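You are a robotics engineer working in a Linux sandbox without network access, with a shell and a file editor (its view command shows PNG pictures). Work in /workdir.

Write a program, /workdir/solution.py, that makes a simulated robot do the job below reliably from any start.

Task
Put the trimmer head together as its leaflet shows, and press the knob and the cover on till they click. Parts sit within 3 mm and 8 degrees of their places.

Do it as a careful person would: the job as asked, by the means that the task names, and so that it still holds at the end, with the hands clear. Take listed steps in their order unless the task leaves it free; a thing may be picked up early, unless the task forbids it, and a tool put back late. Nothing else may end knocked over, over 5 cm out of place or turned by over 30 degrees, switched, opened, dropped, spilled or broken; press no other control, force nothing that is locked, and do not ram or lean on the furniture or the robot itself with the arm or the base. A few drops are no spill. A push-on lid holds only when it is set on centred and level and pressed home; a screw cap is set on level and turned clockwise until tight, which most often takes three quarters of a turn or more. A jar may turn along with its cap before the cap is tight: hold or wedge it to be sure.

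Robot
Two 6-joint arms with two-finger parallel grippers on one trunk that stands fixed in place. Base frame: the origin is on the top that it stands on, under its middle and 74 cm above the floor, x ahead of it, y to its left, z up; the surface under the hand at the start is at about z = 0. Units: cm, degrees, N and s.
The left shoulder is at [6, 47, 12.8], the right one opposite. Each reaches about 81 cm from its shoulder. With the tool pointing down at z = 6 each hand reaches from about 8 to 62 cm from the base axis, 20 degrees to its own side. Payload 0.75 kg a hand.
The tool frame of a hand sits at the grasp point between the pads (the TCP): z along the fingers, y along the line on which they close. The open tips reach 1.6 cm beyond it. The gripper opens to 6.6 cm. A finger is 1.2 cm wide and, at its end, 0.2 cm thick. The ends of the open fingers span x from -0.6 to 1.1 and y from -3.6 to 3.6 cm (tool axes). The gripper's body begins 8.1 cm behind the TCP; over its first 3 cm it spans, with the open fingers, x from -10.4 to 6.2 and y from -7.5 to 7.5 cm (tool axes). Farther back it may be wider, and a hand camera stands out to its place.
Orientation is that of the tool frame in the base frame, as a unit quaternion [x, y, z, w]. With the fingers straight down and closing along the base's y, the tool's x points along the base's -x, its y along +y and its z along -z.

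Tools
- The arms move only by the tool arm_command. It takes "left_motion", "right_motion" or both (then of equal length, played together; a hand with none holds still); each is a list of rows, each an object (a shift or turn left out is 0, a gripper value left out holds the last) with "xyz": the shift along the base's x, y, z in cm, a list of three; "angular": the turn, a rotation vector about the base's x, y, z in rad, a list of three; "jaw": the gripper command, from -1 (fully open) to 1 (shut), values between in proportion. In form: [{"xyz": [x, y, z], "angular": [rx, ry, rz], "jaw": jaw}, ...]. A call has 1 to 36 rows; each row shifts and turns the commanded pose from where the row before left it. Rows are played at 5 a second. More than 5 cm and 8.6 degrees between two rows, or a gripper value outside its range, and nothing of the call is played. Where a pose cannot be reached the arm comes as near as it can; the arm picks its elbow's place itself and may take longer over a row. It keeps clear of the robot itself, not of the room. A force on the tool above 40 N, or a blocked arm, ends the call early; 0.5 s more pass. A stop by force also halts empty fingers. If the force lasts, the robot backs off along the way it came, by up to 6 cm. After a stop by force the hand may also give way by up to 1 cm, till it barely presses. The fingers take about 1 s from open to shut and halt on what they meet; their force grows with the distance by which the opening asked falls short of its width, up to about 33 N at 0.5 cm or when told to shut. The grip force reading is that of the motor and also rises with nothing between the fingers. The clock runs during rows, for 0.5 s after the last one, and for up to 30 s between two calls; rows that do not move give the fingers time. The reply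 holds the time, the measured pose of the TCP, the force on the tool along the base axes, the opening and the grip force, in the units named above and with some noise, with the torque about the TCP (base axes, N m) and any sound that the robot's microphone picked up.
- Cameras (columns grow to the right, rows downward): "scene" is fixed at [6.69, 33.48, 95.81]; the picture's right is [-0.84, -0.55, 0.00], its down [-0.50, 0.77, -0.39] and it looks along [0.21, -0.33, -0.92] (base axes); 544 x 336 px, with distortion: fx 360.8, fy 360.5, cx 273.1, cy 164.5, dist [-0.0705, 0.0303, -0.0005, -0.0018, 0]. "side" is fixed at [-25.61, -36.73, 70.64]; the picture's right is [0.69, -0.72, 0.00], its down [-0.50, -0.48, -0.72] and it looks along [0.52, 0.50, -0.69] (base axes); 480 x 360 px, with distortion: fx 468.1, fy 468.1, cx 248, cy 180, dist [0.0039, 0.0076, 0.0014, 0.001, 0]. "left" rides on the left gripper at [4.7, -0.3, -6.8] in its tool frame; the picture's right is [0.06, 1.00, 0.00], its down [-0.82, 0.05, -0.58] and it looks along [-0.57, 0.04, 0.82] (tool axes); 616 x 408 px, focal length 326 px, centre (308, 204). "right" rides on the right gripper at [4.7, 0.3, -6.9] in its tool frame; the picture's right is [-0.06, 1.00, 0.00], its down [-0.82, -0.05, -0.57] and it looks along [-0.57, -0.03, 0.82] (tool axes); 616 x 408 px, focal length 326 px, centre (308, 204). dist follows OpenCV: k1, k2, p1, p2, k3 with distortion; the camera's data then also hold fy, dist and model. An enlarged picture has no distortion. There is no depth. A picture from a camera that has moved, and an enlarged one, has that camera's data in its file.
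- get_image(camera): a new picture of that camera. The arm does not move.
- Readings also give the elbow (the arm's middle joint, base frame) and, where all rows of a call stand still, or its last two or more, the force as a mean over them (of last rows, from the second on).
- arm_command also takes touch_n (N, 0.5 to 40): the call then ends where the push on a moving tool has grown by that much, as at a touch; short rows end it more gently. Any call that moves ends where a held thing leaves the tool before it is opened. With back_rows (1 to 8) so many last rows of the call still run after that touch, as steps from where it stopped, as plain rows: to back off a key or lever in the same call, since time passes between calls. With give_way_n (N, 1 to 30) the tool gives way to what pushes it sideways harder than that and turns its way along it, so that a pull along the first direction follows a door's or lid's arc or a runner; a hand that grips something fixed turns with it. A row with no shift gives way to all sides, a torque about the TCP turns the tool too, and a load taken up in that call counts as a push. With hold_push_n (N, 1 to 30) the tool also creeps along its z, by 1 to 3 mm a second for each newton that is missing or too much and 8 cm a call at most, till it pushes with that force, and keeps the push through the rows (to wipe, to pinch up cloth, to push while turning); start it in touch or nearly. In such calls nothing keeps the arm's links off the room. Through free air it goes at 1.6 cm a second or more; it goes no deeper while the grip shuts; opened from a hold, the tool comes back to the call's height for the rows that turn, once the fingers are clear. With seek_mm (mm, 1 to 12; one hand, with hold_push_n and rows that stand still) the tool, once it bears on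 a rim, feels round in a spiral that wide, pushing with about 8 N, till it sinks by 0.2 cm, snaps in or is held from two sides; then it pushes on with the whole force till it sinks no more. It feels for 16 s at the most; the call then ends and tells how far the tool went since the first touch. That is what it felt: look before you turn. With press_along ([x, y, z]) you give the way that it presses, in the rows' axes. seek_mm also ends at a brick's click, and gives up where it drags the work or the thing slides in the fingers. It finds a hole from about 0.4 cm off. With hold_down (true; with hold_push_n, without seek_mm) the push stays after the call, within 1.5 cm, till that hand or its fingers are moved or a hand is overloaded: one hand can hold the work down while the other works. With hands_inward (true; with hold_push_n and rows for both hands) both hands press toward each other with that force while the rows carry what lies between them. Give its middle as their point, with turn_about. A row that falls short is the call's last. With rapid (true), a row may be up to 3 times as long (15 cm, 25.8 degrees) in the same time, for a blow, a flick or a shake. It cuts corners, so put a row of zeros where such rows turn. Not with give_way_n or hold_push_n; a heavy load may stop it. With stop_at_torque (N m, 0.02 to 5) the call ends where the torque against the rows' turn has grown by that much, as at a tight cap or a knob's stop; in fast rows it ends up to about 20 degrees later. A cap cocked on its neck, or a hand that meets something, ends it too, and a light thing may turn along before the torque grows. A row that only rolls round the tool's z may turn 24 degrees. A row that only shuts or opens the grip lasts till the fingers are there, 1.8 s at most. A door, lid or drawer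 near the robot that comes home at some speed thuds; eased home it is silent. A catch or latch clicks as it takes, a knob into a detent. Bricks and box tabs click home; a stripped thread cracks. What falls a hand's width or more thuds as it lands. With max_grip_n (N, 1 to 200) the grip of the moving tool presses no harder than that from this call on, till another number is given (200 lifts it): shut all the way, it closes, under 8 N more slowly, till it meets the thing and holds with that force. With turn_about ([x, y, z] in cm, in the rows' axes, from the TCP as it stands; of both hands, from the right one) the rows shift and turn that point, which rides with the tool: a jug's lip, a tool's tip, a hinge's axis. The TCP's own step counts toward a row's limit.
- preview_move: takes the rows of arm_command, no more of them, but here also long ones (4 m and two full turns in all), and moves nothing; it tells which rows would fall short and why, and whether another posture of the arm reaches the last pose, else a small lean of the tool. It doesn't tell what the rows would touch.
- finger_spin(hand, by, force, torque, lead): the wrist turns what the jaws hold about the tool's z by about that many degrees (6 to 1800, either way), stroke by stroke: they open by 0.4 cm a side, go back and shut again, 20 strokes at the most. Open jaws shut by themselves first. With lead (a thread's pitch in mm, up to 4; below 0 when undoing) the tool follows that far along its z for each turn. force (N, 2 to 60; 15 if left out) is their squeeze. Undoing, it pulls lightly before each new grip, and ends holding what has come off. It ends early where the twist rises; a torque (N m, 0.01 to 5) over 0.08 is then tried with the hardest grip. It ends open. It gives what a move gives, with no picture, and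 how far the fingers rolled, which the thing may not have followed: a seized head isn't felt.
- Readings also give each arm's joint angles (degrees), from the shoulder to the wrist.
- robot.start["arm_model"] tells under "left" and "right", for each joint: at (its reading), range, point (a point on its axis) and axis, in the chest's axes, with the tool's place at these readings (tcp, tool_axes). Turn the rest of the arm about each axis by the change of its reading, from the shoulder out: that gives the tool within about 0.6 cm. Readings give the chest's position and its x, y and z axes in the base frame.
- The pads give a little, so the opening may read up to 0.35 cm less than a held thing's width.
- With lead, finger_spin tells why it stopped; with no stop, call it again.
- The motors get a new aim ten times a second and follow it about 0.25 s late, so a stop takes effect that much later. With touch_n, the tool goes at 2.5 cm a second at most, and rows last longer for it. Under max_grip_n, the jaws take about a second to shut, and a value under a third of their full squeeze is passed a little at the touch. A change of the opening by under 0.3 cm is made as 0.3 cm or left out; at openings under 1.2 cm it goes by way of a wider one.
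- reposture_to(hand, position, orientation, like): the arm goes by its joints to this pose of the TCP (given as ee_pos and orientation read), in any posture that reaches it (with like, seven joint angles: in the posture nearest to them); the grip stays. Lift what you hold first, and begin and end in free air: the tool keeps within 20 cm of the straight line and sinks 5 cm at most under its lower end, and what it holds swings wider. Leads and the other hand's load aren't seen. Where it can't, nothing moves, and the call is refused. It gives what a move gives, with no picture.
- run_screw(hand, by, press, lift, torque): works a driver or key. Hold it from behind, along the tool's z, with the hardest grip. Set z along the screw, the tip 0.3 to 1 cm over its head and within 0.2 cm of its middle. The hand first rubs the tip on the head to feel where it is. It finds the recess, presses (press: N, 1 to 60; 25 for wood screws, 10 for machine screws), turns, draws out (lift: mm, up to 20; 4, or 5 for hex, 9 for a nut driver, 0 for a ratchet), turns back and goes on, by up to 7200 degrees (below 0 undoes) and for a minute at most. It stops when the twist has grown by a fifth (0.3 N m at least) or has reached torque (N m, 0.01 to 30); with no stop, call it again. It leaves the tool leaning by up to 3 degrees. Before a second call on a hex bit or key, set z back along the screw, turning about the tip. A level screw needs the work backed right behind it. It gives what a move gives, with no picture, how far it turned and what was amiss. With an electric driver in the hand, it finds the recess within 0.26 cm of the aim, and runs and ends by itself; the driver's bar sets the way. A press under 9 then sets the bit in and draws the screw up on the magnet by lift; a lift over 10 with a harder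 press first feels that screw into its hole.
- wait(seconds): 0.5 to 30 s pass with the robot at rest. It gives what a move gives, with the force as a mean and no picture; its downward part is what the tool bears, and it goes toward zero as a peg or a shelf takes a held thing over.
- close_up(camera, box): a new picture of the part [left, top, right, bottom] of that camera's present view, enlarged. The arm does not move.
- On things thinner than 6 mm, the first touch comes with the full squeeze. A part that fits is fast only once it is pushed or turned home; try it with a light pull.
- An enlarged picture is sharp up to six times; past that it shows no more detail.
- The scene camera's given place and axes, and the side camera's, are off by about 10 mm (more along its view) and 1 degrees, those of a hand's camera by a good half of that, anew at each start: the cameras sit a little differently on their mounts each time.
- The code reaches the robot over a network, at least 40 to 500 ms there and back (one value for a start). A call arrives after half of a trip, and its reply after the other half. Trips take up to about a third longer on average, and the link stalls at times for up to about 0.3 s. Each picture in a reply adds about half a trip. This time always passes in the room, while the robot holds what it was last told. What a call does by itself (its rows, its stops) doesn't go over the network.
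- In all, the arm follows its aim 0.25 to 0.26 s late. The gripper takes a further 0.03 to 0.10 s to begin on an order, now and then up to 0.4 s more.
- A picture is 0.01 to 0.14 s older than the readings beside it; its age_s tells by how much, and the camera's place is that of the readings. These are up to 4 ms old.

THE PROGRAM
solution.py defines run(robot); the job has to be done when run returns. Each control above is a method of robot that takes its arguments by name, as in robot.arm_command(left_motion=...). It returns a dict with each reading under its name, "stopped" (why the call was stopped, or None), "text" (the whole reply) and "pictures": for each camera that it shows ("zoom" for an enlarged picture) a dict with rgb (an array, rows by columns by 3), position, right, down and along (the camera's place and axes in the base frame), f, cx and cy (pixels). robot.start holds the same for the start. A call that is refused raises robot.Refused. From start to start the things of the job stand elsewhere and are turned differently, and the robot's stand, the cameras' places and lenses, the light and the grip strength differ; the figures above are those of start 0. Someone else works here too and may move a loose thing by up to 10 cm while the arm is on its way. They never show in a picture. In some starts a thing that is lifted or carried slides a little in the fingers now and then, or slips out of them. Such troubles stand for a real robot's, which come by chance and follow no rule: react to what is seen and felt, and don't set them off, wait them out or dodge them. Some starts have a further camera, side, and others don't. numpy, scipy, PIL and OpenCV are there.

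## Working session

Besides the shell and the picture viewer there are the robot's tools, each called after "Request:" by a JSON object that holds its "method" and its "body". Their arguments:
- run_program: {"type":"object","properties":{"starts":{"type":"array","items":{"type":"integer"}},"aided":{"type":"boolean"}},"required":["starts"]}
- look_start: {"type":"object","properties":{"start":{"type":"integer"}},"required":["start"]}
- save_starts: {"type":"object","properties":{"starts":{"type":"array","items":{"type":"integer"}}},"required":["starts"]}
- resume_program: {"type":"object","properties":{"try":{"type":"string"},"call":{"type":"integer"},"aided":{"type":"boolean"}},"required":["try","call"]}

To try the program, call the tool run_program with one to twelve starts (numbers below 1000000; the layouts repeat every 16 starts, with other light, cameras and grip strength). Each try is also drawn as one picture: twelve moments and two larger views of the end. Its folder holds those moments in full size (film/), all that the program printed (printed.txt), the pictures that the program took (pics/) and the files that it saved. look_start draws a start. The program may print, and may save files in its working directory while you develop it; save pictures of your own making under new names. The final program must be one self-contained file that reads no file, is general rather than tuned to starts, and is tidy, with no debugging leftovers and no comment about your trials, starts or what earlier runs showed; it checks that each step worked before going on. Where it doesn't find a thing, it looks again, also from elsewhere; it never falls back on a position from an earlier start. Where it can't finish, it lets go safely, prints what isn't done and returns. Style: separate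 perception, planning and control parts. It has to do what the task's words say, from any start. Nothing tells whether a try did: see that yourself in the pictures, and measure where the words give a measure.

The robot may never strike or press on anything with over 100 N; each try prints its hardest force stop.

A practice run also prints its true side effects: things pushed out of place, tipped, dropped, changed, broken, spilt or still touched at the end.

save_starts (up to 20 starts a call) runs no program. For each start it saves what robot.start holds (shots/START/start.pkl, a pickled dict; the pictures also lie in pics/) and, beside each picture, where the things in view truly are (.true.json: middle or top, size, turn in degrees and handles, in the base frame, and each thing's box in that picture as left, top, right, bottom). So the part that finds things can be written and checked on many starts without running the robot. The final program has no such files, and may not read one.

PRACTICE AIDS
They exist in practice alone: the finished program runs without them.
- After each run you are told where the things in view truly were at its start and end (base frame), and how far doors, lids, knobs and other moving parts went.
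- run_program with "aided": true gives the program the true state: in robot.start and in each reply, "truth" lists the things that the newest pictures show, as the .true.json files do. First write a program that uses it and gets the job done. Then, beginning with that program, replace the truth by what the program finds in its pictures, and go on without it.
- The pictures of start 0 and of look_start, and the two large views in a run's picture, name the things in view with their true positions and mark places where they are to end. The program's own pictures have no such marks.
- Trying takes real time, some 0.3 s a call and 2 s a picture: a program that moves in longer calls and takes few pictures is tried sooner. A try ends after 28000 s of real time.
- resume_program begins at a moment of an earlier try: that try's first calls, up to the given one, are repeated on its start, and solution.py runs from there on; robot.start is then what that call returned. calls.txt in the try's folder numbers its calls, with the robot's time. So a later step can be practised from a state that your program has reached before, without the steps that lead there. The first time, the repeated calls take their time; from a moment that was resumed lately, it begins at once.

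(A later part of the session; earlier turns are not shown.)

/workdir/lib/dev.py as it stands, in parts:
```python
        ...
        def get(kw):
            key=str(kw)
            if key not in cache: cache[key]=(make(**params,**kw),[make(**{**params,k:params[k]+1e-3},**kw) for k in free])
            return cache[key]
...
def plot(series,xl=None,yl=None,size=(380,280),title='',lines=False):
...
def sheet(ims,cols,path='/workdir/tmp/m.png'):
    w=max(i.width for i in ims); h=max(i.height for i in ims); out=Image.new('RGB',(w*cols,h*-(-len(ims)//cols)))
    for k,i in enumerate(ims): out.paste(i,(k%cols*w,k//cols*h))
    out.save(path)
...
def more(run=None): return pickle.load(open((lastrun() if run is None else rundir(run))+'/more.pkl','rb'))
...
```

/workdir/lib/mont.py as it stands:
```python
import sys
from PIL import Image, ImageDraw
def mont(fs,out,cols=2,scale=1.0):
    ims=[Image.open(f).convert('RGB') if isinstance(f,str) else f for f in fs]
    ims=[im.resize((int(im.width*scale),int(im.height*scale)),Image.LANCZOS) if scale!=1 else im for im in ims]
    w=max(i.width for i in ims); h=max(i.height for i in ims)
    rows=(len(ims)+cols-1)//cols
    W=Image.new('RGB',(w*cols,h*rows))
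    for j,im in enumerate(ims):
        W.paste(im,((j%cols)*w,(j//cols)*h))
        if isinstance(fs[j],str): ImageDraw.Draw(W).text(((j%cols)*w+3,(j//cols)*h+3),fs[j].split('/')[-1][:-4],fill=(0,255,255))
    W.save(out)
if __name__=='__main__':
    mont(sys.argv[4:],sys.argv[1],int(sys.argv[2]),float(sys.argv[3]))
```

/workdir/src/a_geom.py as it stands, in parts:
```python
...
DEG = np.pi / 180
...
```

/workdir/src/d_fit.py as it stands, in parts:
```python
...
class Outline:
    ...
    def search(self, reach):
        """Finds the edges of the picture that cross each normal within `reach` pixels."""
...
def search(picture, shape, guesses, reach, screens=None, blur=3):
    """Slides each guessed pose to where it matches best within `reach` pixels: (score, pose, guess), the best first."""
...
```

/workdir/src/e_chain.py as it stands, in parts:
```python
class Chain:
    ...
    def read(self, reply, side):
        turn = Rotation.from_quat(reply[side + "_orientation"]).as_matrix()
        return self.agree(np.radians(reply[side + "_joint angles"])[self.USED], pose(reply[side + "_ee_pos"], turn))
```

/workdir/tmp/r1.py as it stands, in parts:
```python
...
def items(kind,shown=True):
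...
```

View /workdir/tmp/m.png

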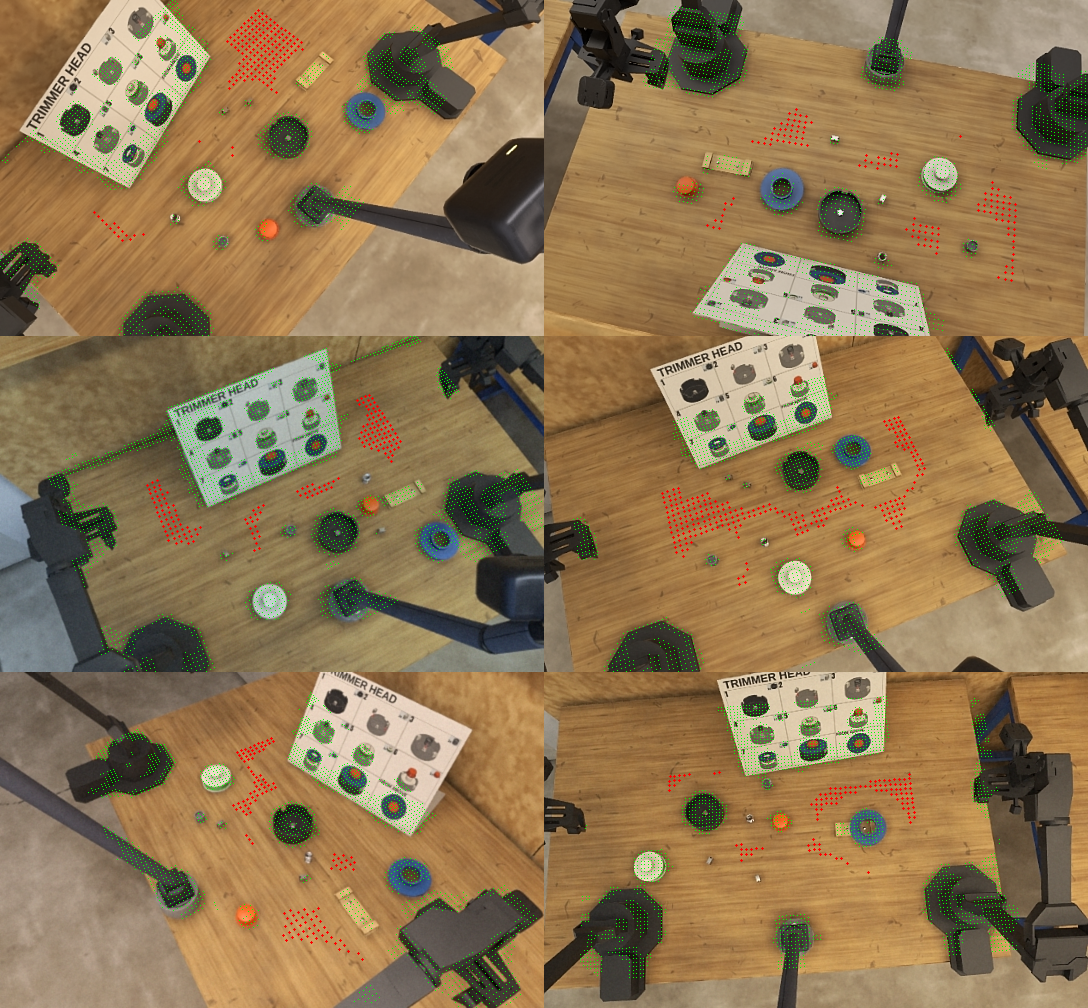

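```bash
cd /workdir && python3 - <<'EOF'
import pickle,re
for n in (12,9):
    L=pickle.load(open(f'runs/027_start{n}/log.pkl','rb'))
    for i,e in enumerate(L):
        t=e['r'].get('text','')
        if 'out of reach' in t:
            side=[k for k in e['kw'] if 'motion' in k][0].split('_')[0]
            prev=[x for x in L[:i] if side+'_joint angles' in x['r']][-1]
            print(n,i,len(e['kw'][side+'_motion']),prev['r'][side+'_joint angles'],e['r'][side+'_joint angles']); print('   ',t[:500].replace('\n',' | '))
EOF
sed -n '/^\[8[0-9]\]/p;/^\[12[0-5]\]/p' runs/027_start12/notes.txt | grep -v find | cut -c1-150;  sed -n '/^\[6[56][0-9]\]/p' runs/027_start9/notes.txt | cut -c1-150
```

```text
12 88 18 [-48.5, -33.9, 0.0, 106.9, -5.6, 97.1, 119.0] [-65.4, -45.3, 0.0, 110.3, -7.8, 103.0, 145.9]
    clock: 231.1 | left_ee_pos: [27.61, 47.96, 28.14] | left_orientation: [-0.017, 0.999, 0.028, -0.01] | left_contact_force: [1.1, -0.6, 0.3] | left_ft_torque: [0.03, 0.03, 0.07] | left_gripper_width: 6.59 | left_gripper_force: 0.0 | left_joint angles: [0.4, -25.3, 0.0, 104.5, -3.3, 102.1, 1.7] | left_elbow: [-1.4, 47.11, 42.49] | right_ee_pos: [9.46, -60.96, 31.41] | right_orientation: [0.949, -0.29, 0.017, 0.12] | right_contact_force: [0.0, -3.4, 3.7] | right_ft_torque: [-0.06, -0.06, 0.15] | right_gripper_width: 6.59 | rig
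12 123 36 [-10.5, 18.8, 0.0, 70.3, 1.4, 90.2, -0.4] [-65.5, -46.8, 0.0, 124.6, -6.7, 92.0, 111.3]
    clock: 305.4 | left_ee_pos: [27.47, 47.96, 28.04] | left_orientation: [-0.021, 0.999, 0.028, -0.01] | left_contact_force: [1.4, -1.2, 1.7] | left_ft_torque: [-0.02, -0.02, 0.08] | left_gripper_width: 6.59 | left_gripper_force: 0.0 | left_joint angles: [0.3, -25.5, 0.0, 104.9, -3.2, 102.0, 2.0] | left_elbow: [-1.59, 46.99, 42.41] | right_ee_pos: [10.12, -61.66, 24.47] | right_orientation: [0.994, 0.02, -0.02, 0.103] | right_contact_force: [1.5, -1.6, 4.7] | right_ft_torque: [-0.1, 0.06, 0.04] | right_gripper_width: 6.59 | r
9 662 7 [64.6, -34.1, 0.0, 144.6, 22.4, 73.4, 68.8] [72.6, -25.9, 0.0, 153.4, 26.3, 55.9, 68.5]
    clock: 1166.1 | left_ee_pos: [28.55, 47.07, 28.52] | left_orientation: [-0.002, 0.999, -0.004, 0.031] | left_contact_force: [0.2, 0.1, 0.2] | left_ft_torque: [0.02, 0.01, 0.0] | left_gripper_width: 6.6 | left_gripper_force: 0.1 | left_joint angles: [-0.7, -26.5, 0.0, 104.7, 0.5, 98.3, -0.5] | left_elbow: [-2.08, 46.9, 42.32] | right_ee_pos: [3.79, -29.64, 5.57] | right_orientation: [0.099, 0.977, 0.034, -0.183] | right_contact_force: [2.1, 0.8, 4.5] | right_ft_torque: [-0.12, -0.02, 0.04] | right_gripper_width: 6.57 | righ
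[80] SCAN right cpu 25
[89] SETBACK the right arm stopped: out of reach
[89] RECOVER cpu 32
[122]     r 12r tip [ 50.41 -55.26  18.19] w6.59 [-9.4, 2.0, -2.7]  
[123] SCAN right cpu 60
[124] SETBACK the right arm stopped: out of reach
[124] RECOVER cpu 60
[125]     l 6r tip [27.65 47.07 26.56] w6.59 [1.8, 0.3, 0.9]  
[650]     r 6r tip [15.89 -5.84  4.69] w5.76 [0.8, 1.5, -0.4]  
[651]     r 7r tip [15.87 -5.88  7.47] w5.76 [0.6, 4.9, -2.2]  
[651] SITS right knob cpu 147
[652]     r 15r tip [17.15 -7.12 16.34] w6.57 [-1.2, 0.1, -4.9]  
[654]   find#319 r housing TRAC 0.78 n1160 at [15.98 -5.86 -0.02] yaw -145.0 d [ 0.04  0.   -0.02] [ 0.1 -0.6 -0.3]
[655]   find#320 r knob SEAT 0.81 n384 at [15.82 -6.06  3.36] yaw 5.0 d [-0.16 -0.2  -0.2 ] [-0.2  0.2 -0. ]
[656]     r 29r tip [15.89 -7.71  8.68] w6.57 [1.1, 5.0, -0.6]  
[658]   find#321 r housing TRAC 0.80 n896 at [16.02 -5.76  0.04] yaw -145.1 d [0.04 0.1  0.04] [ 0.2 -0.7 -0.1]
[659]   find#322 r knob SEAT 0.81 n461 at [16.02 -5.73  3.59] yaw 4.9 d [-0.    0.03  0.03] [ 0.5 -0.6 -0. ]
[659] TAKE right cover   cpu 167
[660]     r 12r tip [  5.26 -30.31  10.32] w6.57 [0.5, 6.1, 2.1]  
[662]   find#323 r cover TRAC 0.85 n453 at [  2.78 -30.03  -0.09] yaw 49.2 d [ 0.   -0.08 -0.09] [ 0.  -0.1  0.2]
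[663] SETBACK the right arm stopped: out of reach
[663] RECOVER cpu 168
[664]     l 6r tip [27.37 47.05 26.84] w6.6 [-0.4, -0.4, 0.6]  
[665]     r 6r tip [  2.92 -30.04   3.92] w6.57 [1.9, 0.1, 2.5]  
[666]     r 7r tip [  2.75 -30.4    6.8 ] w6.57 [-0.9, 0.7, -4.2]  
[666] OVERVIEW cpu 169
[667]     r 16r tip [ 27.58 -47.39  26.06] w6.57 [-3.3, 1.6, -4.5]  
[669] TAKE right cover   cpu 171
```

```bash
cd /workdir && sed -n '/^\[41[89]\]/,/^\[520\]/p' runs/027_start12/notes.txt | cut -c1-160
```

```text
[418]   find#266 l spool SEAT 0.80 n576 at [34.52  3.48  0.7 ] yaw -17.4 d [-0.06  0.06 -0.25] [ 0.4 -0.1 -0. ]
[418] TAKE right knob   cpu 151
[419]     l 25r tip [27.67 47.08 26.53] w6.59 [4.1, -1.0, 4.0]  
[420]     r 18r tip [ 12.99 -12.23  10.36] w6.59 [-1.0, -4.8, -1.7]  
[422]   find#267 r knob TRAC 0.86 n236 at [ 11.73 -12.43  -0.01] yaw 0.0 d [-0.09  0.02 -0.01] [-0. -0. -0.]
[423]     r 7r tip [ 11.71 -12.02   3.65] w6.59 [1.4, 2.2, 2.9]  
[424]     r 4r tip [ 11.66 -12.16   3.57] w6.59 [1.3, 7.0, -0.4]  
[425]     r 4r tip [ 11.64 -12.23   3.7 ] w6.59 [0.3, 1.9, -0.5]  
[426]     r 4r tip [ 11.64 -12.26   3.71] w6.59 [-1.0, -1.2, -0.4]  
[427]     r 4r tip [ 11.78 -12.18   3.71] w6.59 [0.6, 4.0, 0.0]  
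[428]     r 4r tip [ 11.8  -12.28   3.7 ] w6.59 [0.0, 1.0, -1.2]  
[429]     r 4r tip [ 11.81 -12.23   3.7 ] w6.59 [-0.5, 1.1, -1.2]  
[430]     r 4r tip [ 11.75 -12.27   3.71] w6.59 [0.2, 3.2, -0.9]  
[431]     r 4r tip [ 11.79 -12.33   3.7 ] w6.59 [-0.1, -0.2, -1.5]  
[433]   find#268 r knob TRAC 0.84 n294 at [ 11.72 -12.41   0.01] yaw -0.0 d [-0.01  0.02  0.01] [-0.1 -0.1 -0. ]
[434]     r 8r tip [ 11.79 -12.15   0.86] w6.59 [0.0, 1.6, 2.2]  
[435]     r 4r tip [ 11.75 -12.24   0.76] w6.59 [0.9, 6.0, -1.5]  
[436]     r 4r tip [ 11.69 -12.53   0.84] w6.59 [-0.1, -1.8, -1.6]  
[437]     r 4r tip [ 11.71 -12.47   0.86] w6.59 [-0.9, -0.8, -2.5]  
[439]   find#269 r knob TRAC 0.85 n320 at [ 11.75 -12.41  -0.04] yaw -0.0 d [ 0.02  0.   -0.04] [-0.1 -0.1  0. ]
[440]     r 6r tip [ 11.73 -12.42   0.9 ] w4.33 [-0.3, 0.3, -1.1]  
[442]   find#270 r knob TRAC 0.85 n307 at [ 11.76 -12.45  -0.02] yaw -0.0 d [ 0.01 -0.05 -0.02] [-0.  -0.1  0. ]
[443]     r 5r tip [ 11.55 -13.02   2.29] w4.33 [1.1, 7.8, -3.4]  part [ 11.57 -13.06   1.4 ] t0.4 y-0.7 
[443] FIT right  cpu 152
[443] PEER right  cpu 152
[445]     r 36r tip [34.65  3.03  8.87] w4.33 [-4.4, -5.7, -0.7]  part [34.61  3.07  7.97] t1.4 y176.7 
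[447]   find#271 r knob HELD 0.87 n287 at [34.58  3.    7.94] yaw 176.6 d [ 0.    0.01 -0.02] [ 0.   0.3 -0.1]
[447]   find#272 r knob HELD 0.85 n235 at [34.57  3.    8.12] yaw 176.7 d [-0.01  0.01  0.16] [ 1.   4.7 -0. ]
[448]   find#273 r housing TRAC 0.75 n422 at [34.56  3.45 -0.04] yaw 87.5 d [-0.02  0.03 -0.04] [ 0.   0.1 -0.1]
[449]     r 4r tip [34.09  3.27  8.23] w4.33 [3.6, 7.9, -1.0]  part [34.11  3.29  7.49] t1.3 y177.2 
[450]     r 6r tip [34.21  3.21  6.29] w4.33 [-1.7, -3.4, -1.3]  part [34.22  3.23  5.56] t1.1 y177.1 
[451]     r 4r tip [34.38  3.28  6.45] w4.33 [-0.2, 1.2, -2.4]  part [34.4   3.31  5.71] t0.7 y177.1 
[452]     r 4r tip [34.54  3.32  6.66] w4.33 [-1.7, -4.5, -2.7]  part [34.56  3.35  5.93] t0.7 y176.9 
[454]   find#274 r knob HELD 0.86 n279 at [34.55  3.31  5.77] yaw 176.9 d [ 0.02 -0.   -0.17] [-0.9 -4.4 -0.1]
[454]   find#275 r knob HELD 0.84 n230 at [34.53  3.31  5.96] yaw 176.9 d [-0.   -0.    0.01] [ 0. -0. -0.]
[455]   find#276 r housing TRAC 0.78 n526 at [34.54  3.47 -0.01] yaw 87.6 d [-0.02  0.02 -0.01] [-0.  -0.1  0.1]
[456]     r 5r tip [34.7   3.34  6.66] w4.33 [-2.3, -5.6, -2.1]  part [34.73  3.37  5.94] t0.4 y176.8 
[457]     r 4r tip [34.74  3.49  6.68] w4.33 [3.1, 6.0, 0.5]  part [34.76  3.52  5.96] t0.7 y177.1 
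[458]     r 4r tip [34.69  3.32  6.62] w4.33 [-3.6, -6.2, -1.7]  part [34.71  3.35  5.9 ] t0.3 y176.9 
[459]     r 4r tip [34.78  3.33  6.65] w4.33 [-2.9, -5.2, -0.6]  part [34.8   3.36  5.93] t0.3 y177.0 
[460]     r 4r tip [34.79  3.52  6.64] w4.33 [3.2, 6.3, -0.3]  part [34.81  3.56  5.92] t0.8 y177.1 
[461]     r 4r tip [34.74  3.44  6.66] w4.33 [4.4, 9.9, 0.4]  part [34.77  3.47  5.94] t0.6 y177.0 
[462]     r 4r tip [34.67  3.27  6.44] w4.33 [-1.1, -3.7, -1.3]  part [34.69  3.3   5.71] t0.1 y177.0 
[463]     r 4r tip [34.64  3.29  6.58] w4.33 [-4.5, -9.5, -1.3]  part [34.67  3.32  5.86] t0.1 y177.0 
[464]     r 4r tip [34.53  3.5   6.69] w4.33 [-3.0, -5.6, -2.2]  part [34.54  3.54  5.97] t0.8 y177.1 
[465]     r 4r tip [34.79  3.58  6.75] w4.33 [3.4, 6.4, 2.4]  part [34.82  3.62  6.02] t1.0 y176.9 
[466]     r 4r tip [34.81  3.45  6.74] w4.33 [-0.3, 0.5, -0.9]  part [34.84  3.49  6.02] t0.6 y177.2 
[467]     r 7r tip [34.6   3.19  6.38] w4.33 [-6.0, -13.4, -1.2]  part [34.62  3.22  5.66] t0.2 y177.1 
[468]     r 7r tip [34.62  3.31  6.09] w4.33 [-6.2, -12.6, -1.2]  part [34.65  3.33  5.37] t0.0 y177.1 
[469]     r 7r tip [34.67  3.46  5.99] w4.33 [1.5, 3.6, 2.9]  part [34.7   3.49  5.27] t0.4 y177.0 
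[470]     r 4r tip [34.37  3.24  5.54] w4.33 [-3.1, -9.1, -0.8]  part [34.39  3.26  4.82] t0.8 y177.1 
[471]     r 7r tip [34.63  3.33  5.1 ] w4.33 [-2.7, -3.3, -2.2]  part [34.65  3.36  4.38] t0.1 y177.1 
[472]     r 7r tip [34.68  3.48  4.99] w4.33 [2.5, 6.4, 1.4]  part [34.71  3.51  4.27] t0.5 y177.1 
[473]     r 4r tip [34.35  3.35  4.69] w4.33 [-5.9, -14.0, 0.6]  part [34.36  3.37  3.97] t0.8 y177.2 
[474]     r 7r tip [34.67  3.57  4.6 ] w4.33 [5.6, 14.0, 4.0]  part [34.7   3.6   3.88] t0.7 y177.3 
[475]     r 9r tip [34.66  3.5   6.44] w4.33 [-1.3, -1.6, -5.3]  part [34.68  3.54  5.72] t0.5 y177.1 
[476]     r 3r tip [34.64  3.4   6.68] w4.33 [-0.2, -0.1, -2.7]  part [34.66  3.42  5.96] t0.2 y177.0 
[477]     r 4r tip [34.57  3.41  6.69] w4.33 [-0.4, -2.2, -1.3]  part [34.59  3.44  5.97] t0.3 y177.3 
[479]   find#277 r knob HELD 0.85 n226 at [34.48  3.37  5.8 ] yaw 177.2 d [-0.08 -0.   -0.16] [-0.8 -0.4 -0.1]
[479]   find#278 r knob HELD 0.84 n225 at [34.47  3.37  5.99] yaw 177.3 d [-0.1   0.    0.03] [ 0.2  3.1 -0. ]
[480]   find#279 r housing TRAC 0.81 n527 at [34.57  3.44 -0.  ] yaw 87.5 d [ 0.03 -0.03 -0.  ] [ 0.   0.  -0.1]
[481]     r 9r tip [34.58  3.39  6.19] w4.33 [6.0, 12.9, 0.2]  part [34.55  3.42  5.49] t0.2 y177.0 
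[482]     r 7r tip [34.67  3.52  6.  ] w4.33 [1.4, 8.4, 0.9]  part [34.64  3.55  5.3 ] t0.4 y177.0 
[483]     r 7r tip [34.63  3.32  5.64] w4.33 [-0.2, -1.0, -0.2]  part [34.6   3.35  4.94] t0.1 y176.9 
[484]     r 6r tip [34.7   3.58  5.59] w4.33 [2.2, 6.1, 1.3]  part [34.67  3.62  4.89] t0.6 y177.3 
[485]     r 4r tip [34.38  3.38  5.33] w4.33 [-0.8, -0.5, 2.7]  part [34.34  3.41  4.63] t0.7 y177.1 
[486]     r 7r tip [34.63  3.49  5.1 ] w4.33 [-2.5, -5.0, 0.5]  part [34.6   3.52  4.4 ] t0.4 y176.9 
[487]     r 7r tip [34.68  3.44  4.81] w4.33 [4.4, 11.7, 0.6]  part [34.65  3.47  4.11] t0.4 y177.0 
[488]     r 6r tip [34.69  3.36  4.68] w4.33 [-3.5, -7.6, 0.2]  part [34.66  3.39  3.98] t0.2 y177.1 
[489]     r 4r tip [34.53  3.36  4.64] w4.33 [-3.3, -8.6, 2.6]  part [34.49  3.39  3.94] t0.7 y177.0 
[490]     r 9r tip [34.6   3.57  6.69] w4.33 [4.6, 12.2, -0.9]  part [34.57  3.6   5.99] t0.9 y176.8 
[491]     r 3r tip [34.78  3.32  6.77] w4.33 [0.9, 0.0, -2.2]  part [34.74  3.35  6.07] t0.2 y176.7 
[492]     r 4r tip [34.84  3.43  6.87] w4.33 [1.5, 6.1, -1.1]  part [34.81  3.46  6.17] t0.4 y177.0 
[493]     r 4r tip [34.67  3.43  6.75] w4.33 [-0.9, -0.1, -1.5]  part [34.63  3.46  6.05] t0.5 y176.9 
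[495]   find#280 r knob HELD 0.85 n222 at [34.58  3.41  5.85] yaw 176.8 d [-0.02 -0.   -0.19] [-0.9 -2.  -0.1]
[495]   find#281 r knob HELD 0.84 n218 at [34.56  3.41  6.04] yaw 176.9 d [-0.03  0.    0.  ] [0.1 1.3 0. ]
[496]   find#282 r housing TRAC 0.79 n564 at [34.54  3.42  0.01] yaw 87.4 d [-0.03 -0.02  0.01] [ 0.  -0.1 -0. ]
[497]     r 7r tip [34.58  3.32  6.22] w4.33 [1.7, 2.4, -2.8]  part [34.53  3.34  5.52] t0.2 y176.9 
[498]     r 4r tip [34.57  3.49  6.24] w4.33 [3.8, 9.2, -1.3]  part [34.52  3.52  5.55] t0.3 y177.0 
[499]     r 4r tip [34.55  3.45  5.96] w4.33 [0.2, 3.4, -1.6]  part [34.5   3.49  5.26] t0.3 y177.1 
[500]     r 4r tip [34.55  3.27  6.02] w4.33 [-4.3, -8.1, -3.2]  part [34.5   3.3   5.33] t0.3 y177.0 
[501]     r 4r tip [34.57  3.54  6.03] w4.33 [3.8, 10.5, 0.0]  part [34.52  3.57  5.33] t0.5 y177.1 
[502]     r 4r tip [34.54  3.32  6.04] w4.33 [-3.8, -7.0, -2.7]  part [34.49  3.35  5.35] t0.2 y176.9 
[503]     r 4r tip [34.54  3.43  6.08] w4.33 [0.9, 4.0, -0.5]  part [34.48  3.46  5.38] t0.3 y177.1 
[504]     r 4r tip [34.53  3.56  6.04] w4.33 [5.3, 12.3, -0.1]  part [34.48  3.59  5.34] t0.6 y177.2 
[505]     r 4r tip [34.52  3.33  5.95] w4.33 [-1.2, -1.5, -1.9]  part [34.46  3.36  5.25] t0.2 y177.1 
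[506]     r 4r tip [34.48  3.24  6.09] w4.33 [-3.5, -8.4, -3.5]  part [34.42  3.27  5.39] t0.5 y177.1 
[507]     r 4r tip [34.49  3.32  6.16] w4.33 [-3.2, -7.3, -2.8]  part [34.44  3.34  5.47] t0.3 y177.1 
[508]     r 7r tip [34.6   3.36  5.82] w4.33 [-0.7, -3.4, -1.2]  part [34.54  3.4   5.12] t0.3 y177.0 
[509]     r 7r tip [34.61  3.38  5.55] w4.33 [-0.2, 0.1, 0.7]  part [34.55  3.42  4.85] t0.3 y177.1 
[510]     r 6r tip [34.66  3.47  5.45] w4.33 [0.7, 4.8, 2.1]  part [34.61  3.51  4.75] t0.7 y177.0 
[511]     r 4r tip [34.31  3.28  5.14] w4.33 [-2.7, -6.4, 0.1]  part [34.24  3.31  4.44] t0.8 y177.0 
[512]     r 7r tip [34.58  3.43  4.95] w4.33 [-2.5, -3.9, -0.2]  part [34.53  3.46  4.26] t0.4 y176.9 
[513]     r 7r tip [34.63  3.44  4.72] w4.33 [-1.8, -4.4, 0.9]  part [34.57  3.47  4.03] t0.6 y176.9 
[514]     r 7r tip [34.64  3.46  4.72] w4.33 [-5.2, -10.9, -0.3]  part [34.59  3.49  4.02] t0.5 y177.2 
[515]     r 4r tip [34.4   3.39  4.61] w4.33 [-3.8, -6.3, 2.1]  part [34.34  3.43  3.91] t0.8 y177.0 
[516]     r 9r tip [34.44  3.37  6.55] w4.33 [-0.1, -2.6, -4.5]  part [34.38  3.41  5.86] t0.8 y176.4 
[517]     r 3r tip [34.63  3.33  6.81] w4.33 [-3.7, -7.1, -3.2]  part [34.58  3.36  6.12] t0.3 y176.8 
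[519]   find#283 r knob HELD 0.85 n210 at [34.52  3.33  6.13] yaw 176.9 d [-0.04  0.01  0.01] [0.3 1.2 0.1]
[519]   find#284 r knob HELD 0.85 n210 at [34.52  3.33  6.13] yaw 176.8 d [-0.03  0.01  0.01] [0.4 1.2 0. ]
[520]   find#285 r housing TRAC 0.77 n610 at [34.44  3.36 -0.02] yaw 87.4 d [-0.09 -0.06 -0.02] [-0.  -0.1 -0.1]
```

```bash
cd /workdir && cat > tmp/fol.py <<'EOF'
exec(open('/workdir/lib/dev.py').read())
F=[]
for d in sorted(glob.glob('runs/027_*')):
    m=pickle.load(open(d+'/more.pkl','rb'))['follow']
    last={}
    for f in m:
        f['run']=d[-7:]; f['last']=last.get(f['side']); last[f['side']]=f
    F+=m
pickle.dump([{k:v for k,v in f.items() if k!='last'} for f in F],open('tmp/F.pkl','wb'))
print(len(F))
F=[f for f in F if f['free']]
ims=[]
for j in range(6):
    step=np.array([(f['goal']-f['before'])[j] for f in F])/DEG
    err=np.array([(f['got']-f['goal'])[j] for f in F])/DEG
    ims.append(plot([(step,err)],(-3,3),(-1.2,1.2),title=f'j{j} err vs step',size=(420,300)))
sheet(ims,3)
EOF
python3 tmp/fol.py
```

```text
2637
```

View /workdir/tmp/m.png

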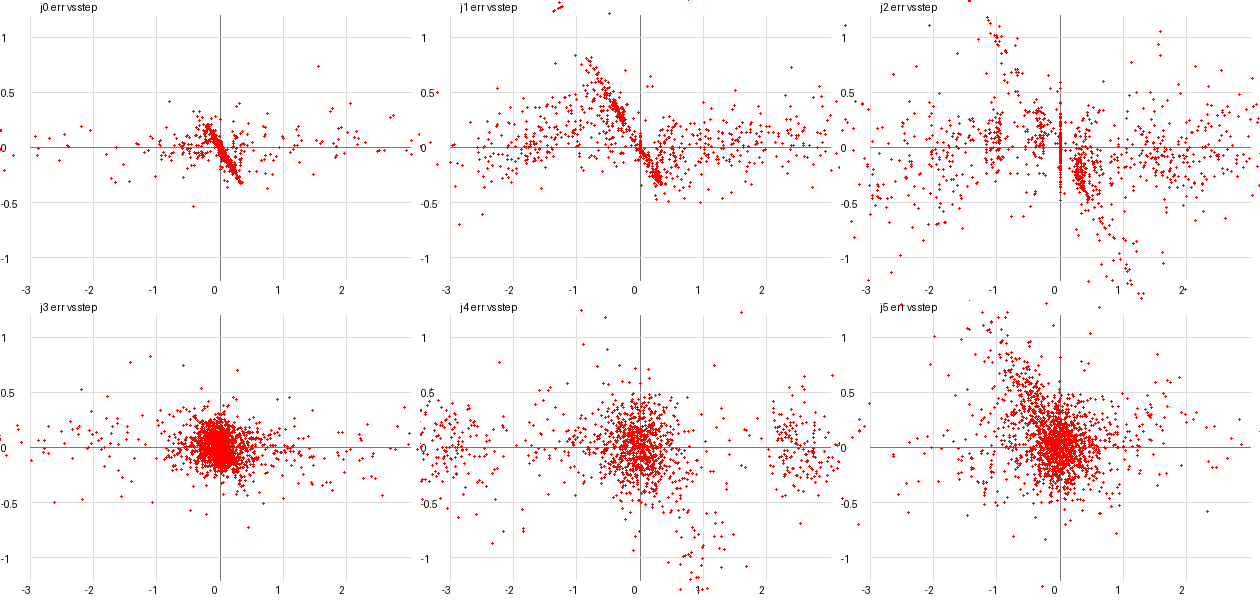

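```bash
cd /workdir && python3 - <<'EOF'
import pickle,re
for n,i in ((12,88),(12,123),(9,662)):
    L=pickle.load(open(f'runs/027_start{n}/log.pkl','rb'))
    print(L[i]['r']['text'][-520:].replace('\n',' | ')); print()
EOF
sed -n '/^\[5[0-9]\]/,/^\[166\]/p' runs/027_start12/notes.txt | awk '!/find#/ || $6>0.55 || $5>0.55' | cut -c1-140 | head -120
```

```text
ct_force: [0.0, -3.4, 3.7] | right_ft_torque: [-0.06, -0.06, 0.15] | right_gripper_width: 6.59 | right_gripper_force: 0.1 | right_joint angles: [-65.4, -45.3, 0.0, 110.3, -7.8, 103.0, 145.9] | right_elbow: [-1.1, -31.4, 38.1] | right hand out of reach, approached as far as the arm can: row 8 (row 8: the arm would meet the robot's body; short by 0.6 cm and 3.0 degrees) | right joints allow a turn about the tool's z of: [20.0, -320.0] | chest position: [0.0, 0.01, 12.8] | chest axes: [[1.0, 0.0, 0.0], [0.0, 1.0, 0.0], [0.0, 0.0, 1.0]]

t_force: [1.5, -1.6, 4.7] | right_ft_torque: [-0.1, 0.06, 0.04] | right_gripper_width: 6.59 | right_gripper_force: 0.1 | right_joint angles: [-65.5, -46.8, 0.0, 124.6, -6.7, 92.0, 111.3] | right_elbow: [-1.4, -30.81, 37.71] | right hand out of reach, approached as far as the arm can: row 30 (row 30: the arm would meet the robot's body; short by 1.3 cm and 6.0 degrees) | right joints allow a turn about the tool's z of: [60.0, -280.0] | chest position: [0.0, 0.01, 12.8] | chest axes: [[1.0, 0.0, 0.0], [0.0, 1.0, 0.0], [0.0, 0.0, 1.0]]

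ontact_force: [2.1, 0.8, 4.5] | right_ft_torque: [-0.12, -0.02, 0.04] | right_gripper_width: 6.57 | right_gripper_force: 0.0 | right_joint angles: [72.6, -25.9, 0.0, 153.4, 26.3, 55.9, 68.5] | right_elbow: [3.69, -54.4, 42.41] | right hand out of reach, approached as far as the arm can: row 5 (row 5: the arm would meet the robot's body; short by 0.4 cm and 0.0 degrees) | right joints allow a turn about the tool's z of: [0.0, -20.0] | chest position: [0.01, 0.01, 12.8] | chest axes: [[1.0, 0.0, 0.0], [0.0, 1.0, 0.0], [0.0, 0.0, 1.0]]

[50]     r 34r tip [ 50.77 -14.44  20.22] w6.59 [-12.9, -9.5, -6.4]  
[52]     r 18r tip [ 27.56 -46.96  26.54] w6.59 [5.9, 1.1, 3.8]  
[53]     l 14r tip [45.42 23.66 22.  ] w6.59 [0.3, 0.5, 1.5]  
[54] LEAFLET (array([61.78,  7.98]), np.float64(-72.0))
[54] OVERVIEW cpu 14
[55]     l 15r tip [27.62 46.89 26.41] w6.59 [4.1, -1.5, 4.3]  
[58]     l 15r tip [14.68 22.77 23.1 ] w6.59 [-0.7, 1.5, -1.6]  
[59] SCAN left cpu 14
[60]   find#11 l eyelet REST 0.37 n155 at [14.82 19.62  0.  ] yaw 102.5 d [0.07 0.62 0.  ] [ -0.    0.  102.5]
[60]   find#12 l hub REST 0.78 n361 at [14.8  19.12 -0.04] yaw 0.0 d [ 0.05  0.12 -0.04] [ 0.  -0.1  0. ]
[60]   find#13 l spring REST 0.40 n446 at [14.8  19.14  0.03] yaw 61.0 d [0.05 0.14 0.03] [-0. -0. 61.]
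[61]   find#14 l eyelet REST 0.34 n169 at [21.5  27.78  0.  ] yaw 21.1 d [-0.25  0.03  0.  ] [-0.   0.  21.1]
[61]   find#15 l hub REST 0.19 n308 at [21.95 28.04  0.  ] yaw -0.0 d [0.2  0.29 0.  ] [-0.  0. -0.]
[61]   find#16 l spring REST 0.21 n399 at [21.56 28.05 -0.  ] yaw 152.2 d [-0.19  0.3  -0.  ] [ -0.   -0.  152.2]
[62]   find#17 l eyelet REST 0.30 n136 at [28.43 30.86 -0.  ] yaw 26.8 d [-0.07  0.11 -0.  ] [ 0.  -0.  26.8]
[62]   find#18 l hub REST 0.17 n302 at [28.25 30.46  0.01] yaw 0.0 d [-0.25 -0.29  0.01] [ 0. -0.  0.]
[62]   find#19 l spring REST 0.15 n455 at [28.29 29.6  -0.  ] yaw -80.7 d [-0.21 -1.15 -0.  ] [ -0.   -0.  -80.7]
[63]   find#20 l eyelet REST 0.78 n184 at [18.58 13.99 -0.03] yaw 100.7 d [ 0.08  0.24 -0.03] [ -0.   -0.  100.7]
[63]   find#21 l hub REST 0.24 n358 at [18.44 14.7   0.  ] yaw -0.0 d [-0.06  0.95  0.  ] [ 0.  0. -0.]
[63]   find#22 l spring REST 0.25 n482 at [18.46 14.09 -0.  ] yaw -114.8 d [-0.04  0.34 -0.  ] [   0.    -0.  -114.8]
[64]     l 7r tip [22.66 31.5  24.73] w6.59 [0.5, -2.6, 1.8]  
[65] SCAN left cpu 18
[66]   find#23 l eyelet REST 0.35 n98 at [34.21  3.95  0.  ] yaw 34.0 d [ 1.96 -0.05  0.  ] [-0. -0. 34.]
[66]   find#24 l hub REST 0.26 n209 at [33.56  4.39 -0.  ] yaw -0.0 d [ 1.31  0.39 -0.  ] [ 0.  0. -0.]
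[66]   find#25 l spring REST 0.32 n305 at [34.28  4.14 -0.01] yaw 159.6 d [ 2.03  0.14 -0.01] [ -0.    0.  159.6]
[67]   find#26 l eyelet REST 0.19 n177 at [27.54 29.08 -0.  ] yaw 25.3 d [-1.46  0.33 -0.  ] [ 0.  -0.  25.3]
[67]   find#27 l hub REST 0.14 n375 at [27.94 29.96  0.  ] yaw 0.0 d [-1.06  1.21  0.  ] [-0. -0.  0.]
[67]   find#28 l spring REST 0.10 n454 at [28.17 28.57  0.  ] yaw 115.3 d [-0.83 -0.18  0.  ] [  0.    0.  115.3]
[68]   find#29 l eyelet REST 0.27 n158 at [21.26 29.91  0.  ] yaw 166.7 d [0.51 0.66 0.  ] [ -0.   -0.  166.7]
[68]   find#30 l hub REST 0.14 n341 at [21.89 30.14 -0.  ] yaw -0.0 d [ 1.14  0.89 -0.  ] [ 0. -0. -0.]
[68]   find#31 l spring REST 0.13 n470 at [20.1  30.65 -0.  ] yaw -63.7 d [-0.65  1.4  -0.  ] [ -0.    0.  -63.7]
[69]   find#32 l eyelet REST 0.17 n175 at [25.42 23.67  0.  ] yaw 91.5 d [ 0.42 -1.08  0.  ] [-0.   0.  91.5]
[69]   find#33 l hub REST 0.09 n365 at [25.02 25.82  0.  ] yaw -0.0 d [0.02 1.07 0.  ] [ 0. -0. -0.]
[69]   find#34 l spring REST 0.09 n447 at [25.65 23.61  0.  ] yaw 81.6 d [ 0.65 -1.14  0.  ] [-0.  -0.  81.6]
[70]   find#35 l eyelet REST 0.31 n163 at [25.07 33.62  0.  ] yaw 87.8 d [0.32 0.62 0.  ] [-0.  -0.  87.8]
[70]   find#36 l hub REST 0.13 n340 at [25.42 32.09  0.  ] yaw -0.0 d [ 0.67 -0.91  0.  ] [-0.  0. -0.]
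[70]   find#37 l spring REST 0.16 n449 at [25.36 33.92 -0.  ] yaw -15.9 d [ 0.61  0.92 -0.  ] [  0.   -0.  -15.9]
[71]   find#38 l spool REST 0.81 n508 at [24.76 29.05  0.01] yaw 0.0 d [0.01 0.05 0.01] [ 0. -0.  0.]
[72]     l 10r tip [27.72 46.94 26.45] w6.59 [-2.2, -0.7, -4.1]  
[73]     r 15r tip [ 16.01 -15.68  23.01] w6.59 [-2.8, -7.0, -4.1]  
[74] SCAN right cpu 23
[75]   find#39 r eyelet REST 0.24 n99 at [ -5.02 -24.35   0.  ] yaw 180.0 d [-0.27  1.4   0.  ] [ -0.   0. 180.]
[75]   find#40 r hub REST 0.12 n243 at [ -4.05 -24.52   0.  ] yaw 0.0 d [0.7  1.23 0.  ] [0. 0. 0.]
[75]   find#41 r spring REST 0.09 n428 at [ -4.2  -24.39   0.01] yaw -59.7 d [0.55 1.36 0.01] [ -0.    0.  -59.7]
[76]   find#42 r eyelet REST 0.20 n89 at [31.06  6.05  0.  ] yaw 102.9 d [-0.94  1.05  0.  ] [ -0.   -0.  102.9]
[76]   find#43 r hub REST 0.09 n160 at [30.7   4.86 -0.  ] yaw -0.0 d [-1.3  -0.14 -0.  ] [-0.  0. -0.]
[76]   find#44 r spring REST 0.12 n241 at [30.64  5.5   0.  ] yaw 35.0 d [-1.36  0.5   0.  ] [-0. -0. 35.]
[77]   find#45 r eyelet REST 0.76 n42 at [ -6.19 -15.05   0.  ] yaw 75.1 d [-1.44 -1.3   0.  ] [-0.   0.  75.1]
[77]   find#46 r hub REST 0.11 n256 at [ -3.94 -14.09   0.  ] yaw 0.0 d [ 0.81 -0.34  0.  ] [0. 0. 0.]
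[77]   find#47 r spring REST 0.66 n17 at [ -4.02 -16.05   0.  ] yaw 69.8 d [ 0.73 -2.3   0.  ] [-0.   0.  69.8]
[78]   find#48 r knob REST 0.85 n323 at [ 11.83 -12.45  -0.01] yaw 0.0 d [-0.17  0.05 -0.01] [0.1 0.  0. ]
[79]     r 15r tip [ 48.32 -26.27  23.  ] w6.59 [-8.2, -2.3, -5.2]  
[80] SCAN right cpu 25
[81]   find#49 r eyelet REST 0.25 n161 at [ 52.87 -22.9   -0.  ] yaw 28.3 d [-0.38 -1.4  -0.  ] [ 0.  -0.  28.3]
[81]   find#50 r hub REST 0.14 n375 at [ 51.32 -20.66   0.01] yaw -0.0 d [-1.93  0.84  0.01] [-0.  0. -0.]
[81]   find#51 r spring REST 0.10 n453 at [ 53.07 -21.58   0.  ] yaw 88.9 d [-0.18 -0.08  0.  ] [ 0.  -0.  88.9]
[82]   find#52 r eyelet REST 0.21 n172 at [ 52.46 -26.04  -0.  ] yaw 142.3 d [-1.54  0.46 -0.  ] [ -0.    0.  142.3]
[82]   find#53 r hub REST 0.15 n358 at [ 53.82 -25.11   0.01] yaw 0.0 d [-0.18  1.39  0.01] [0. 0. 0.]
[82]   find#54 r spring REST 0.10 n436 at [ 53.87 -25.76   0.  ] yaw -149.7 d [-0.13  0.74  0.  ] [  -0.     0.  -149.7]
[83]   find#55 r eyelet REST 0.23 n165 at [ 52.73 -23.15  -0.  ] yaw 25.5 d [-1.77  0.35 -0.  ] [-0.  -0.  25.5]
[83]   find#56 r hub REST 0.15 n370 at [ 53.85 -24.01  -0.02] yaw -0.0 d [-0.65 -0.51 -0.02] [ 0. -0. -0.]
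[83]   find#57 r spring REST 0.10 n451 at [ 53.36 -22.3   -0.01] yaw 77.1 d [-1.14  1.2  -0.01] [ 0.  -0.  77.1]
[84]   find#58 r eyelet REST 0.20 n141 at [ 47.62 -25.48  -0.  ] yaw 23.8 d [ 0.62  1.52 -0.  ] [ 0.  -0.  23.8]
[84]   find#59 r hub REST 0.11 n332 at [ 48.17 -27.87  -0.  ] yaw -0.0 d [ 1.17 -0.87 -0.  ] [ 0. -0. -0.]
[84]   find#60 r spring REST 0.10 n437 at [ 48.22 -27.11   0.  ] yaw -90.7 d [ 1.22 -0.11  0.  ] [  0.    0.  -90.7]
[85]   find#61 r eyelet REST 0.24 n162 at [ 48.9  -21.84  -0.  ] yaw 116.6 d [ 1.4  -0.59 -0.  ] [ -0.    0.  116.6]
[85]   find#62 r hub REST 0.11 n344 at [ 48.18 -20.92   0.  ] yaw -0.0 d [0.68 0.33 0.  ] [ 0.  0. -0.]
[85]   find#63 r spring REST 0.13 n433 at [ 49.07 -21.26  -0.  ] yaw 31.6 d [ 1.57 -0.01 -0.  ] [ 0.   0.  31.6]
[86]   find#64 r eyelet REST 0.28 n187 at [ 49.54 -19.9   -0.01] yaw 97.0 d [-1.71  0.35 -0.01] [-0.  0. 97.]
[86]   find#65 r hub REST 0.14 n363 at [ 51.09 -20.72   0.01] yaw 0.0 d [-0.16 -0.47  0.01] [-0.  0.  0.]
[86]   find#66 r spring REST 0.11 n424 at [ 52.33 -21.37   0.  ] yaw 123.0 d [ 1.08 -1.12  0.  ] [ -0.  -0. 123.]
[87]   find#67 r cover REST 0.86 n476 at [ 50.07 -24.41  -0.09] yaw 6.3 d [-0.18 -0.16 -0.09] [-0.   0.1  6.3]
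[89] SETBACK the right arm stopped: out of reach
[89] RECOVER cpu 32
[90]     l 6r tip [27.79 47.07 26.67] w6.59 [0.8, -0.4, -1.0]  
[91]     r 6r tip [  9.06 -61.62  29.85] w6.59 [-2.1, -1.8, 1.9]  
[91] RUMMAGE eyelet cpu 32
[93]     r 28r tip [ 27.53 -47.15  26.05] w6.59 [-4.5, -1.0, -5.1]  
[94]     l 19r tip [33.97  4.64 13.06] w6.59 [-4.2, 7.2, -1.5]  
[96]   find#68 l housing TRAC 0.85 n595 at [34.44  3.63  0.02] yaw 88.3 d [0.03 0.02 0.02] [ 0.1 -0.1 -0.1]
[97]   find#69 l eyelet PROP 0.29 n113 at [34.35  8.24  1.67] yaw 89.3 d [-0.23 -0.25 -0.33] [2.5 2.5 1. ]
[98]   find#70 l eyelet PROP 0.42 n175 at [34.19 -0.99  1.61] yaw 88.3 d [-0.11  0.22 -0.39] [-4.1  0.   0. ]
[99]   find#71 l eyelet REST 0.26 n95 at [34.77  8.22  0.4 ] yaw 88.7 d [ 0.24  1.69 -0.  ] [-0.  -0.  88.7]
[99]   find#72 l eyelet PROP 0.30 n183 at [34.12  4.59  2.26] yaw -2.8 d [-0.41 -1.95  1.46] [-5.5 -1.8 -2.8]
[99]   find#73 l eyelet REST 0.24 n138 at [33.93  8.23  1.39] yaw 88.9 d [0.31 1.7  0.51] [90.  -0.9 -0.9]
[100]   find#74 l eyelet REST 0.28 n121 at [30.93  5.59  0.4 ] yaw 176.0 d [-1.52 -0.15  0.  ] [  0.  -0. 176.]
[100]   find#75 l eyelet PROP 0.24 n100 at [30.69  5.7   1.22] yaw 144.5 d [-1.76 -0.05  0.42] [ -2.    6.  144.4]
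[100]   find#76 l eyelet REST 0.21 n149 at [30.25  5.12  1.4 ] yaw 146.5 d [-1.3  -0.63  0.51] [82.  44.1 44.1]
[101]   find#77 l eyelet REST 0.37 n130 at [29.97  3.61  0.4 ] yaw 2.6 d [-1.58 -0.12  0.  ] [-0.   0.   2.6]
[101]   find#78 l eyelet PROP 0.44 n139 at [29.94  3.74  1.15] yaw 5.9 d [-1.6   0.02  0.35] [-0.2  3.4  5.9]
[101]   find#79 l eyelet REST 0.35 n176 at [29.91  4.8   1.38] yaw 7.3 d [-0.74  1.08  0.49] [ 72.6 -63.9 -63.9]
[102]   find#80 l eyelet REST 0.36 n186 at [30.55  2.01  0.4 ] yaw 26.2 d [-1.78  0.37  0.  ] [-0.   0.  26.2]
[102]   find#81 l eyelet PROP 0.37 n212 at [31.59  0.71  2.9 ] yaw 55.4 d [-0.74 -0.94  2.1 ] [-9.7  0.7 55.2]
[102]   find#82 l eyelet REST 0.34 n228 at [30.18  2.86  1.4 ] yaw 26.3 d [-1.25  1.22  0.52] [ 79.8 -49.5 -49.5]
[103]   find#83 l eyelet REST 0.31 n115 at [34.28 -1.36  0.39] yaw 92.9 d [-0.07 -2.09 -0.01] [-0.   0.  92.9]
[103]   find#84 l eyelet PROP 0.43 n147 at [34.34 -1.1   1.17] yaw 89.2 d [-0.02 -1.84  0.37] [-4.2  1.4 89.1]
[103]   find#85 l eyelet REST 0.35 n216 at [33.43 -0.59  1.42] yaw 87.5 d [-0.03 -1.33  0.53] [90.  -1.9 -1.9]
[104]   find#86 l eyelet REST 0.25 n146 at [37.54  0.56  0.4 ] yaw 132.4 d [ 1.11 -0.96  0.  ] [  0.    0.  132.4]
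[104]   find#87 l eyelet PROP 0.32 n202 at [36.67 -0.23  2.02] yaw 118.4 d [ 0.24 -1.75  1.22] [ -5.6  12.  118. ]
[104]   find#88 l eyelet REST 0.22 n208 at [36.19 -0.36  1.4 ] yaw 126.2 d [ 0.66 -1.88  0.51] [86.7 28.4 28.4]
[105]   find#89 l eyelet REST 0.34 n113 at [39.56  3.37  0.39] yaw 176.2 d [ 2.22 -0.18 -0.01] [ -0.    0.  176.2]
[105]   find#90 l eyelet PROP 0.39 n129 at [39.67  3.28  0.8 ] yaw -3.7 d [ 2.33 -0.27  0.  ] [  3.  -10.8  -3.7]
[105]   find#91 l eyelet REST 0.24 n107 at [39.22  2.54  1.4 ] yaw 158.1 d [ 2.77 -1.01  0.51] [78.3 52.9 52.9]
[106]   find#92 l eyelet REST 0.22 n171 at [35.81  4.46  0.4 ] yaw 105.6 d [-0.74 -1.16 -0.  ] [ -0.   -0.  105.6]
[106]   find#93 l eyelet PROP 0.29 n122 at [38.78  5.71  1.29] yaw 14.7 d [2.23 0.08 0.49] [10.1 -1.  14.6]
[106]   find#94 l eyelet REST 0.18 n185 at [37.59  6.85  1.39] yaw 28.4 d [1.93 1.22 0.51] [ 80.5 -48.  -47.9]
[106] RUMMAGE spring cpu 42
[107]     l 3r tip [34.04  4.7  13.19] w6.59 [2.7, -4.9, -0.8]  
[109]   find#95 l housing TRAC 0.85 n589 at [34.42  3.63 -0.01] yaw 88.2 d [-0.02 -0.   -0.01] [ 0.1 -0.  -0. ]
[110]   find#96 l spring PROP 0.34 n206 at [34.41  3.23 -0.5 ] yaw -61.4 d [-0.01 -0.41 -2.31] [  -8.8  -15.3 -148.8]
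[111]   find#97 l spring REST 0.13 n434 at [34.92  7.89  0.4 ] yaw 139.5 d [0.41 1.36 0.  ] [  0.   -0.  139.5]
[111]   find#98 l spring PROP 0.29 n308 at [34.5   4.38  0.14] yaw -69.7 d [-0.01 -2.16 -0.66] [  6.3   0.2 -69.6]
[111]   find#99 l spring REST 0.21 n401 at [34.73  3.31  1.38] yaw -114.6 d [ 1.53 -3.23 -0.01] [ 62.6 121.3  70. ]
[112]   find#100 l spring REST 0.13 n411 at [30.86  5.55  0.4 ] yaw 60.1 d [-1.57 -0.2   0.  ] [ 0.  -0.  60.1]
[112]   find#101 l spring PROP 0.17 n464 at [30.97  5.7   1.47] yaw 54.1 d [-1.46 -0.05  0.67] [-0.5 -0.6 54.1]
[112]   find#102 l spring REST 0.18 n339 at [32.18  5.26  1.38] yaw 50.6 d [ 1.04 -0.49 -0.  ] [ -12.5 -151.4   87.4]
[113]   find#103 l spring REST 0.22 n376 at [30.21  3.38  0.41] yaw -38.0 d [-1.31 -0.34  0.01] [ -0.   0. -38.]
[113]   find#104 l spring PROP 0.25 n441 at [30.56  2.3   1.23] yaw -147.2 d [-0.96 -1.42  0.43] [  -3.5   -6.  -147.1]
[113]   find#105 l spring REST 0.23 n317 at [28.7   3.62  1.38] yaw -6.9 d [-1.52 -0.11 -0.01] [ 0.  -0.  -6.9]
[114]   find#106 l spring REST 0.27 n246 at [31.75 -0.27  0.4 ] yaw -172.5 d [-0.56 -1.92  0.  ] [  -0.     0.  -172.5]
```

```bash
cd /workdir && for d in runs/026_* runs/027_*; do python3 - $d <<'EOF'
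import sys,re
L=open(sys.argv[1]+'/notes.txt').read().split('\n'); kind=None; out=[]
for i,l in enumerate(L):
    m=re.search(r'TAKE \w+ (\w+)',l)
    if m: kind=m.group(1)
    if 'PUSH_HOME' in l:
        zs=lambda ls:[float(re.search(r'part \[(.*?)\]',x).group(1).split()[2]) for x in ls if 'part [' in x]
        j=i+1
        while 'part [' in L[j]: j+=1
        seat=dict(eyelet=2,hub=.4,spring=1.81,spool=.95,knob=3.56,cover=3)[kind]
        out.append(f"{kind[:3]} {zs(L[:i])[-1]-seat:+.2f}>{zs(L[i:j])[-1]-seat:+.2f}"+(f"({j-i-2})" if kind in('knob','cover') else ''))
print(sys.argv[1][5:],' '.join(out))
EOF
done
```

```text
026_start0 eye +0.19>+0.02 eye +0.01>-0.01 hub +0.05>+0.05 spr -0.16>-0.22 spo +0.01>+0.03 kno +0.24>+0.07(4) cov +0.17>-0.01(5)
026_start4 eye +0.02>-0.01 eye +0.09>+0.00 hub +0.09>+0.02 spr +0.05>+0.06 spo +0.15>+0.12 kno +0.21>+0.04(4) cov +0.16>-0.05(5)
026_start7 eye +0.13>+0.01 eye +0.24>+0.06 hub +0.19>+0.06 spr +0.14>+0.15 spo +0.06>+0.06 kno +0.19>+0.02(4) cov +0.19>-0.01(5)
026_start8 eye +0.09>-0.02 eye -0.01>-0.02 hub +0.12>-0.02 spr +0.11>+0.00 spo +0.03>+0.09 kno +0.23>+0.03(4) cov +0.23>-0.05(5)
027_start1 eye +0.09>-0.01 eye +0.19>+0.30 hub +0.07>-0.03 spr +0.04>+0.06 spo +0.01>+0.25 kno +0.12>+0.02(4) cov +0.21>+0.06(5)
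027_start10 eye +0.16>-0.03 eye +0.15>+0.01 hub +0.07>+0.07 spr +0.05>+0.14 spo +0.12>+0.06 kno +0.22>-0.11(5) cov +0.15>+0.04(5)
027_start11 eye -0.08>-0.08 eye -0.07>-0.02 hub +0.05>+0.00 spr +0.13>+0.07 spo +0.23>-0.02 kno +0.17>-0.02(5) cov +0.21>-0.02(5)
027_start12 eye -0.02>-0.03 eye -0.02>-0.06 hub +0.08>+0.03 spr +0.11>-0.02 spo +0.07>+0.05 kno +0.15>+0.01(4) cov +0.15>-0.01(4)
027_start13 eye +0.00>+0.03 eye +0.09>+0.00 hub +0.06>+0.04 spr +0.12>+0.05 spo +0.05>+0.07 kno +0.13>+0.03(4) cov +0.16>+0.03(5)
027_start14 eye -0.05>-0.06 eye +0.08>+0.02 hub +0.23>+0.03 spr +0.15>+0.21 spo +0.15>+0.08 kno +0.15>+0.05(4) cov +0.20>-0.03(5)
027_start15 eye -0.09>+0.00
027_start2 
027_start3 eye +0.03>-0.01
027_start5 
027_start6 eye +0.22>-0.01 eye +0.11>-0.09 hub +0.02>+0.03 spr +0.25>-0.01 spo +0.23>+0.16 kno +0.11>+0.04(4) cov +0.16>-0.01(5)
027_start9 eye +0.21>-0.04 eye -0.01>-0.02 hub +0.15>+0.00 spr +0.20>-0.12 spo +0.16>+0.04 kno +0.16>+0.07(4) cov +0.22>+0.02(4)
```

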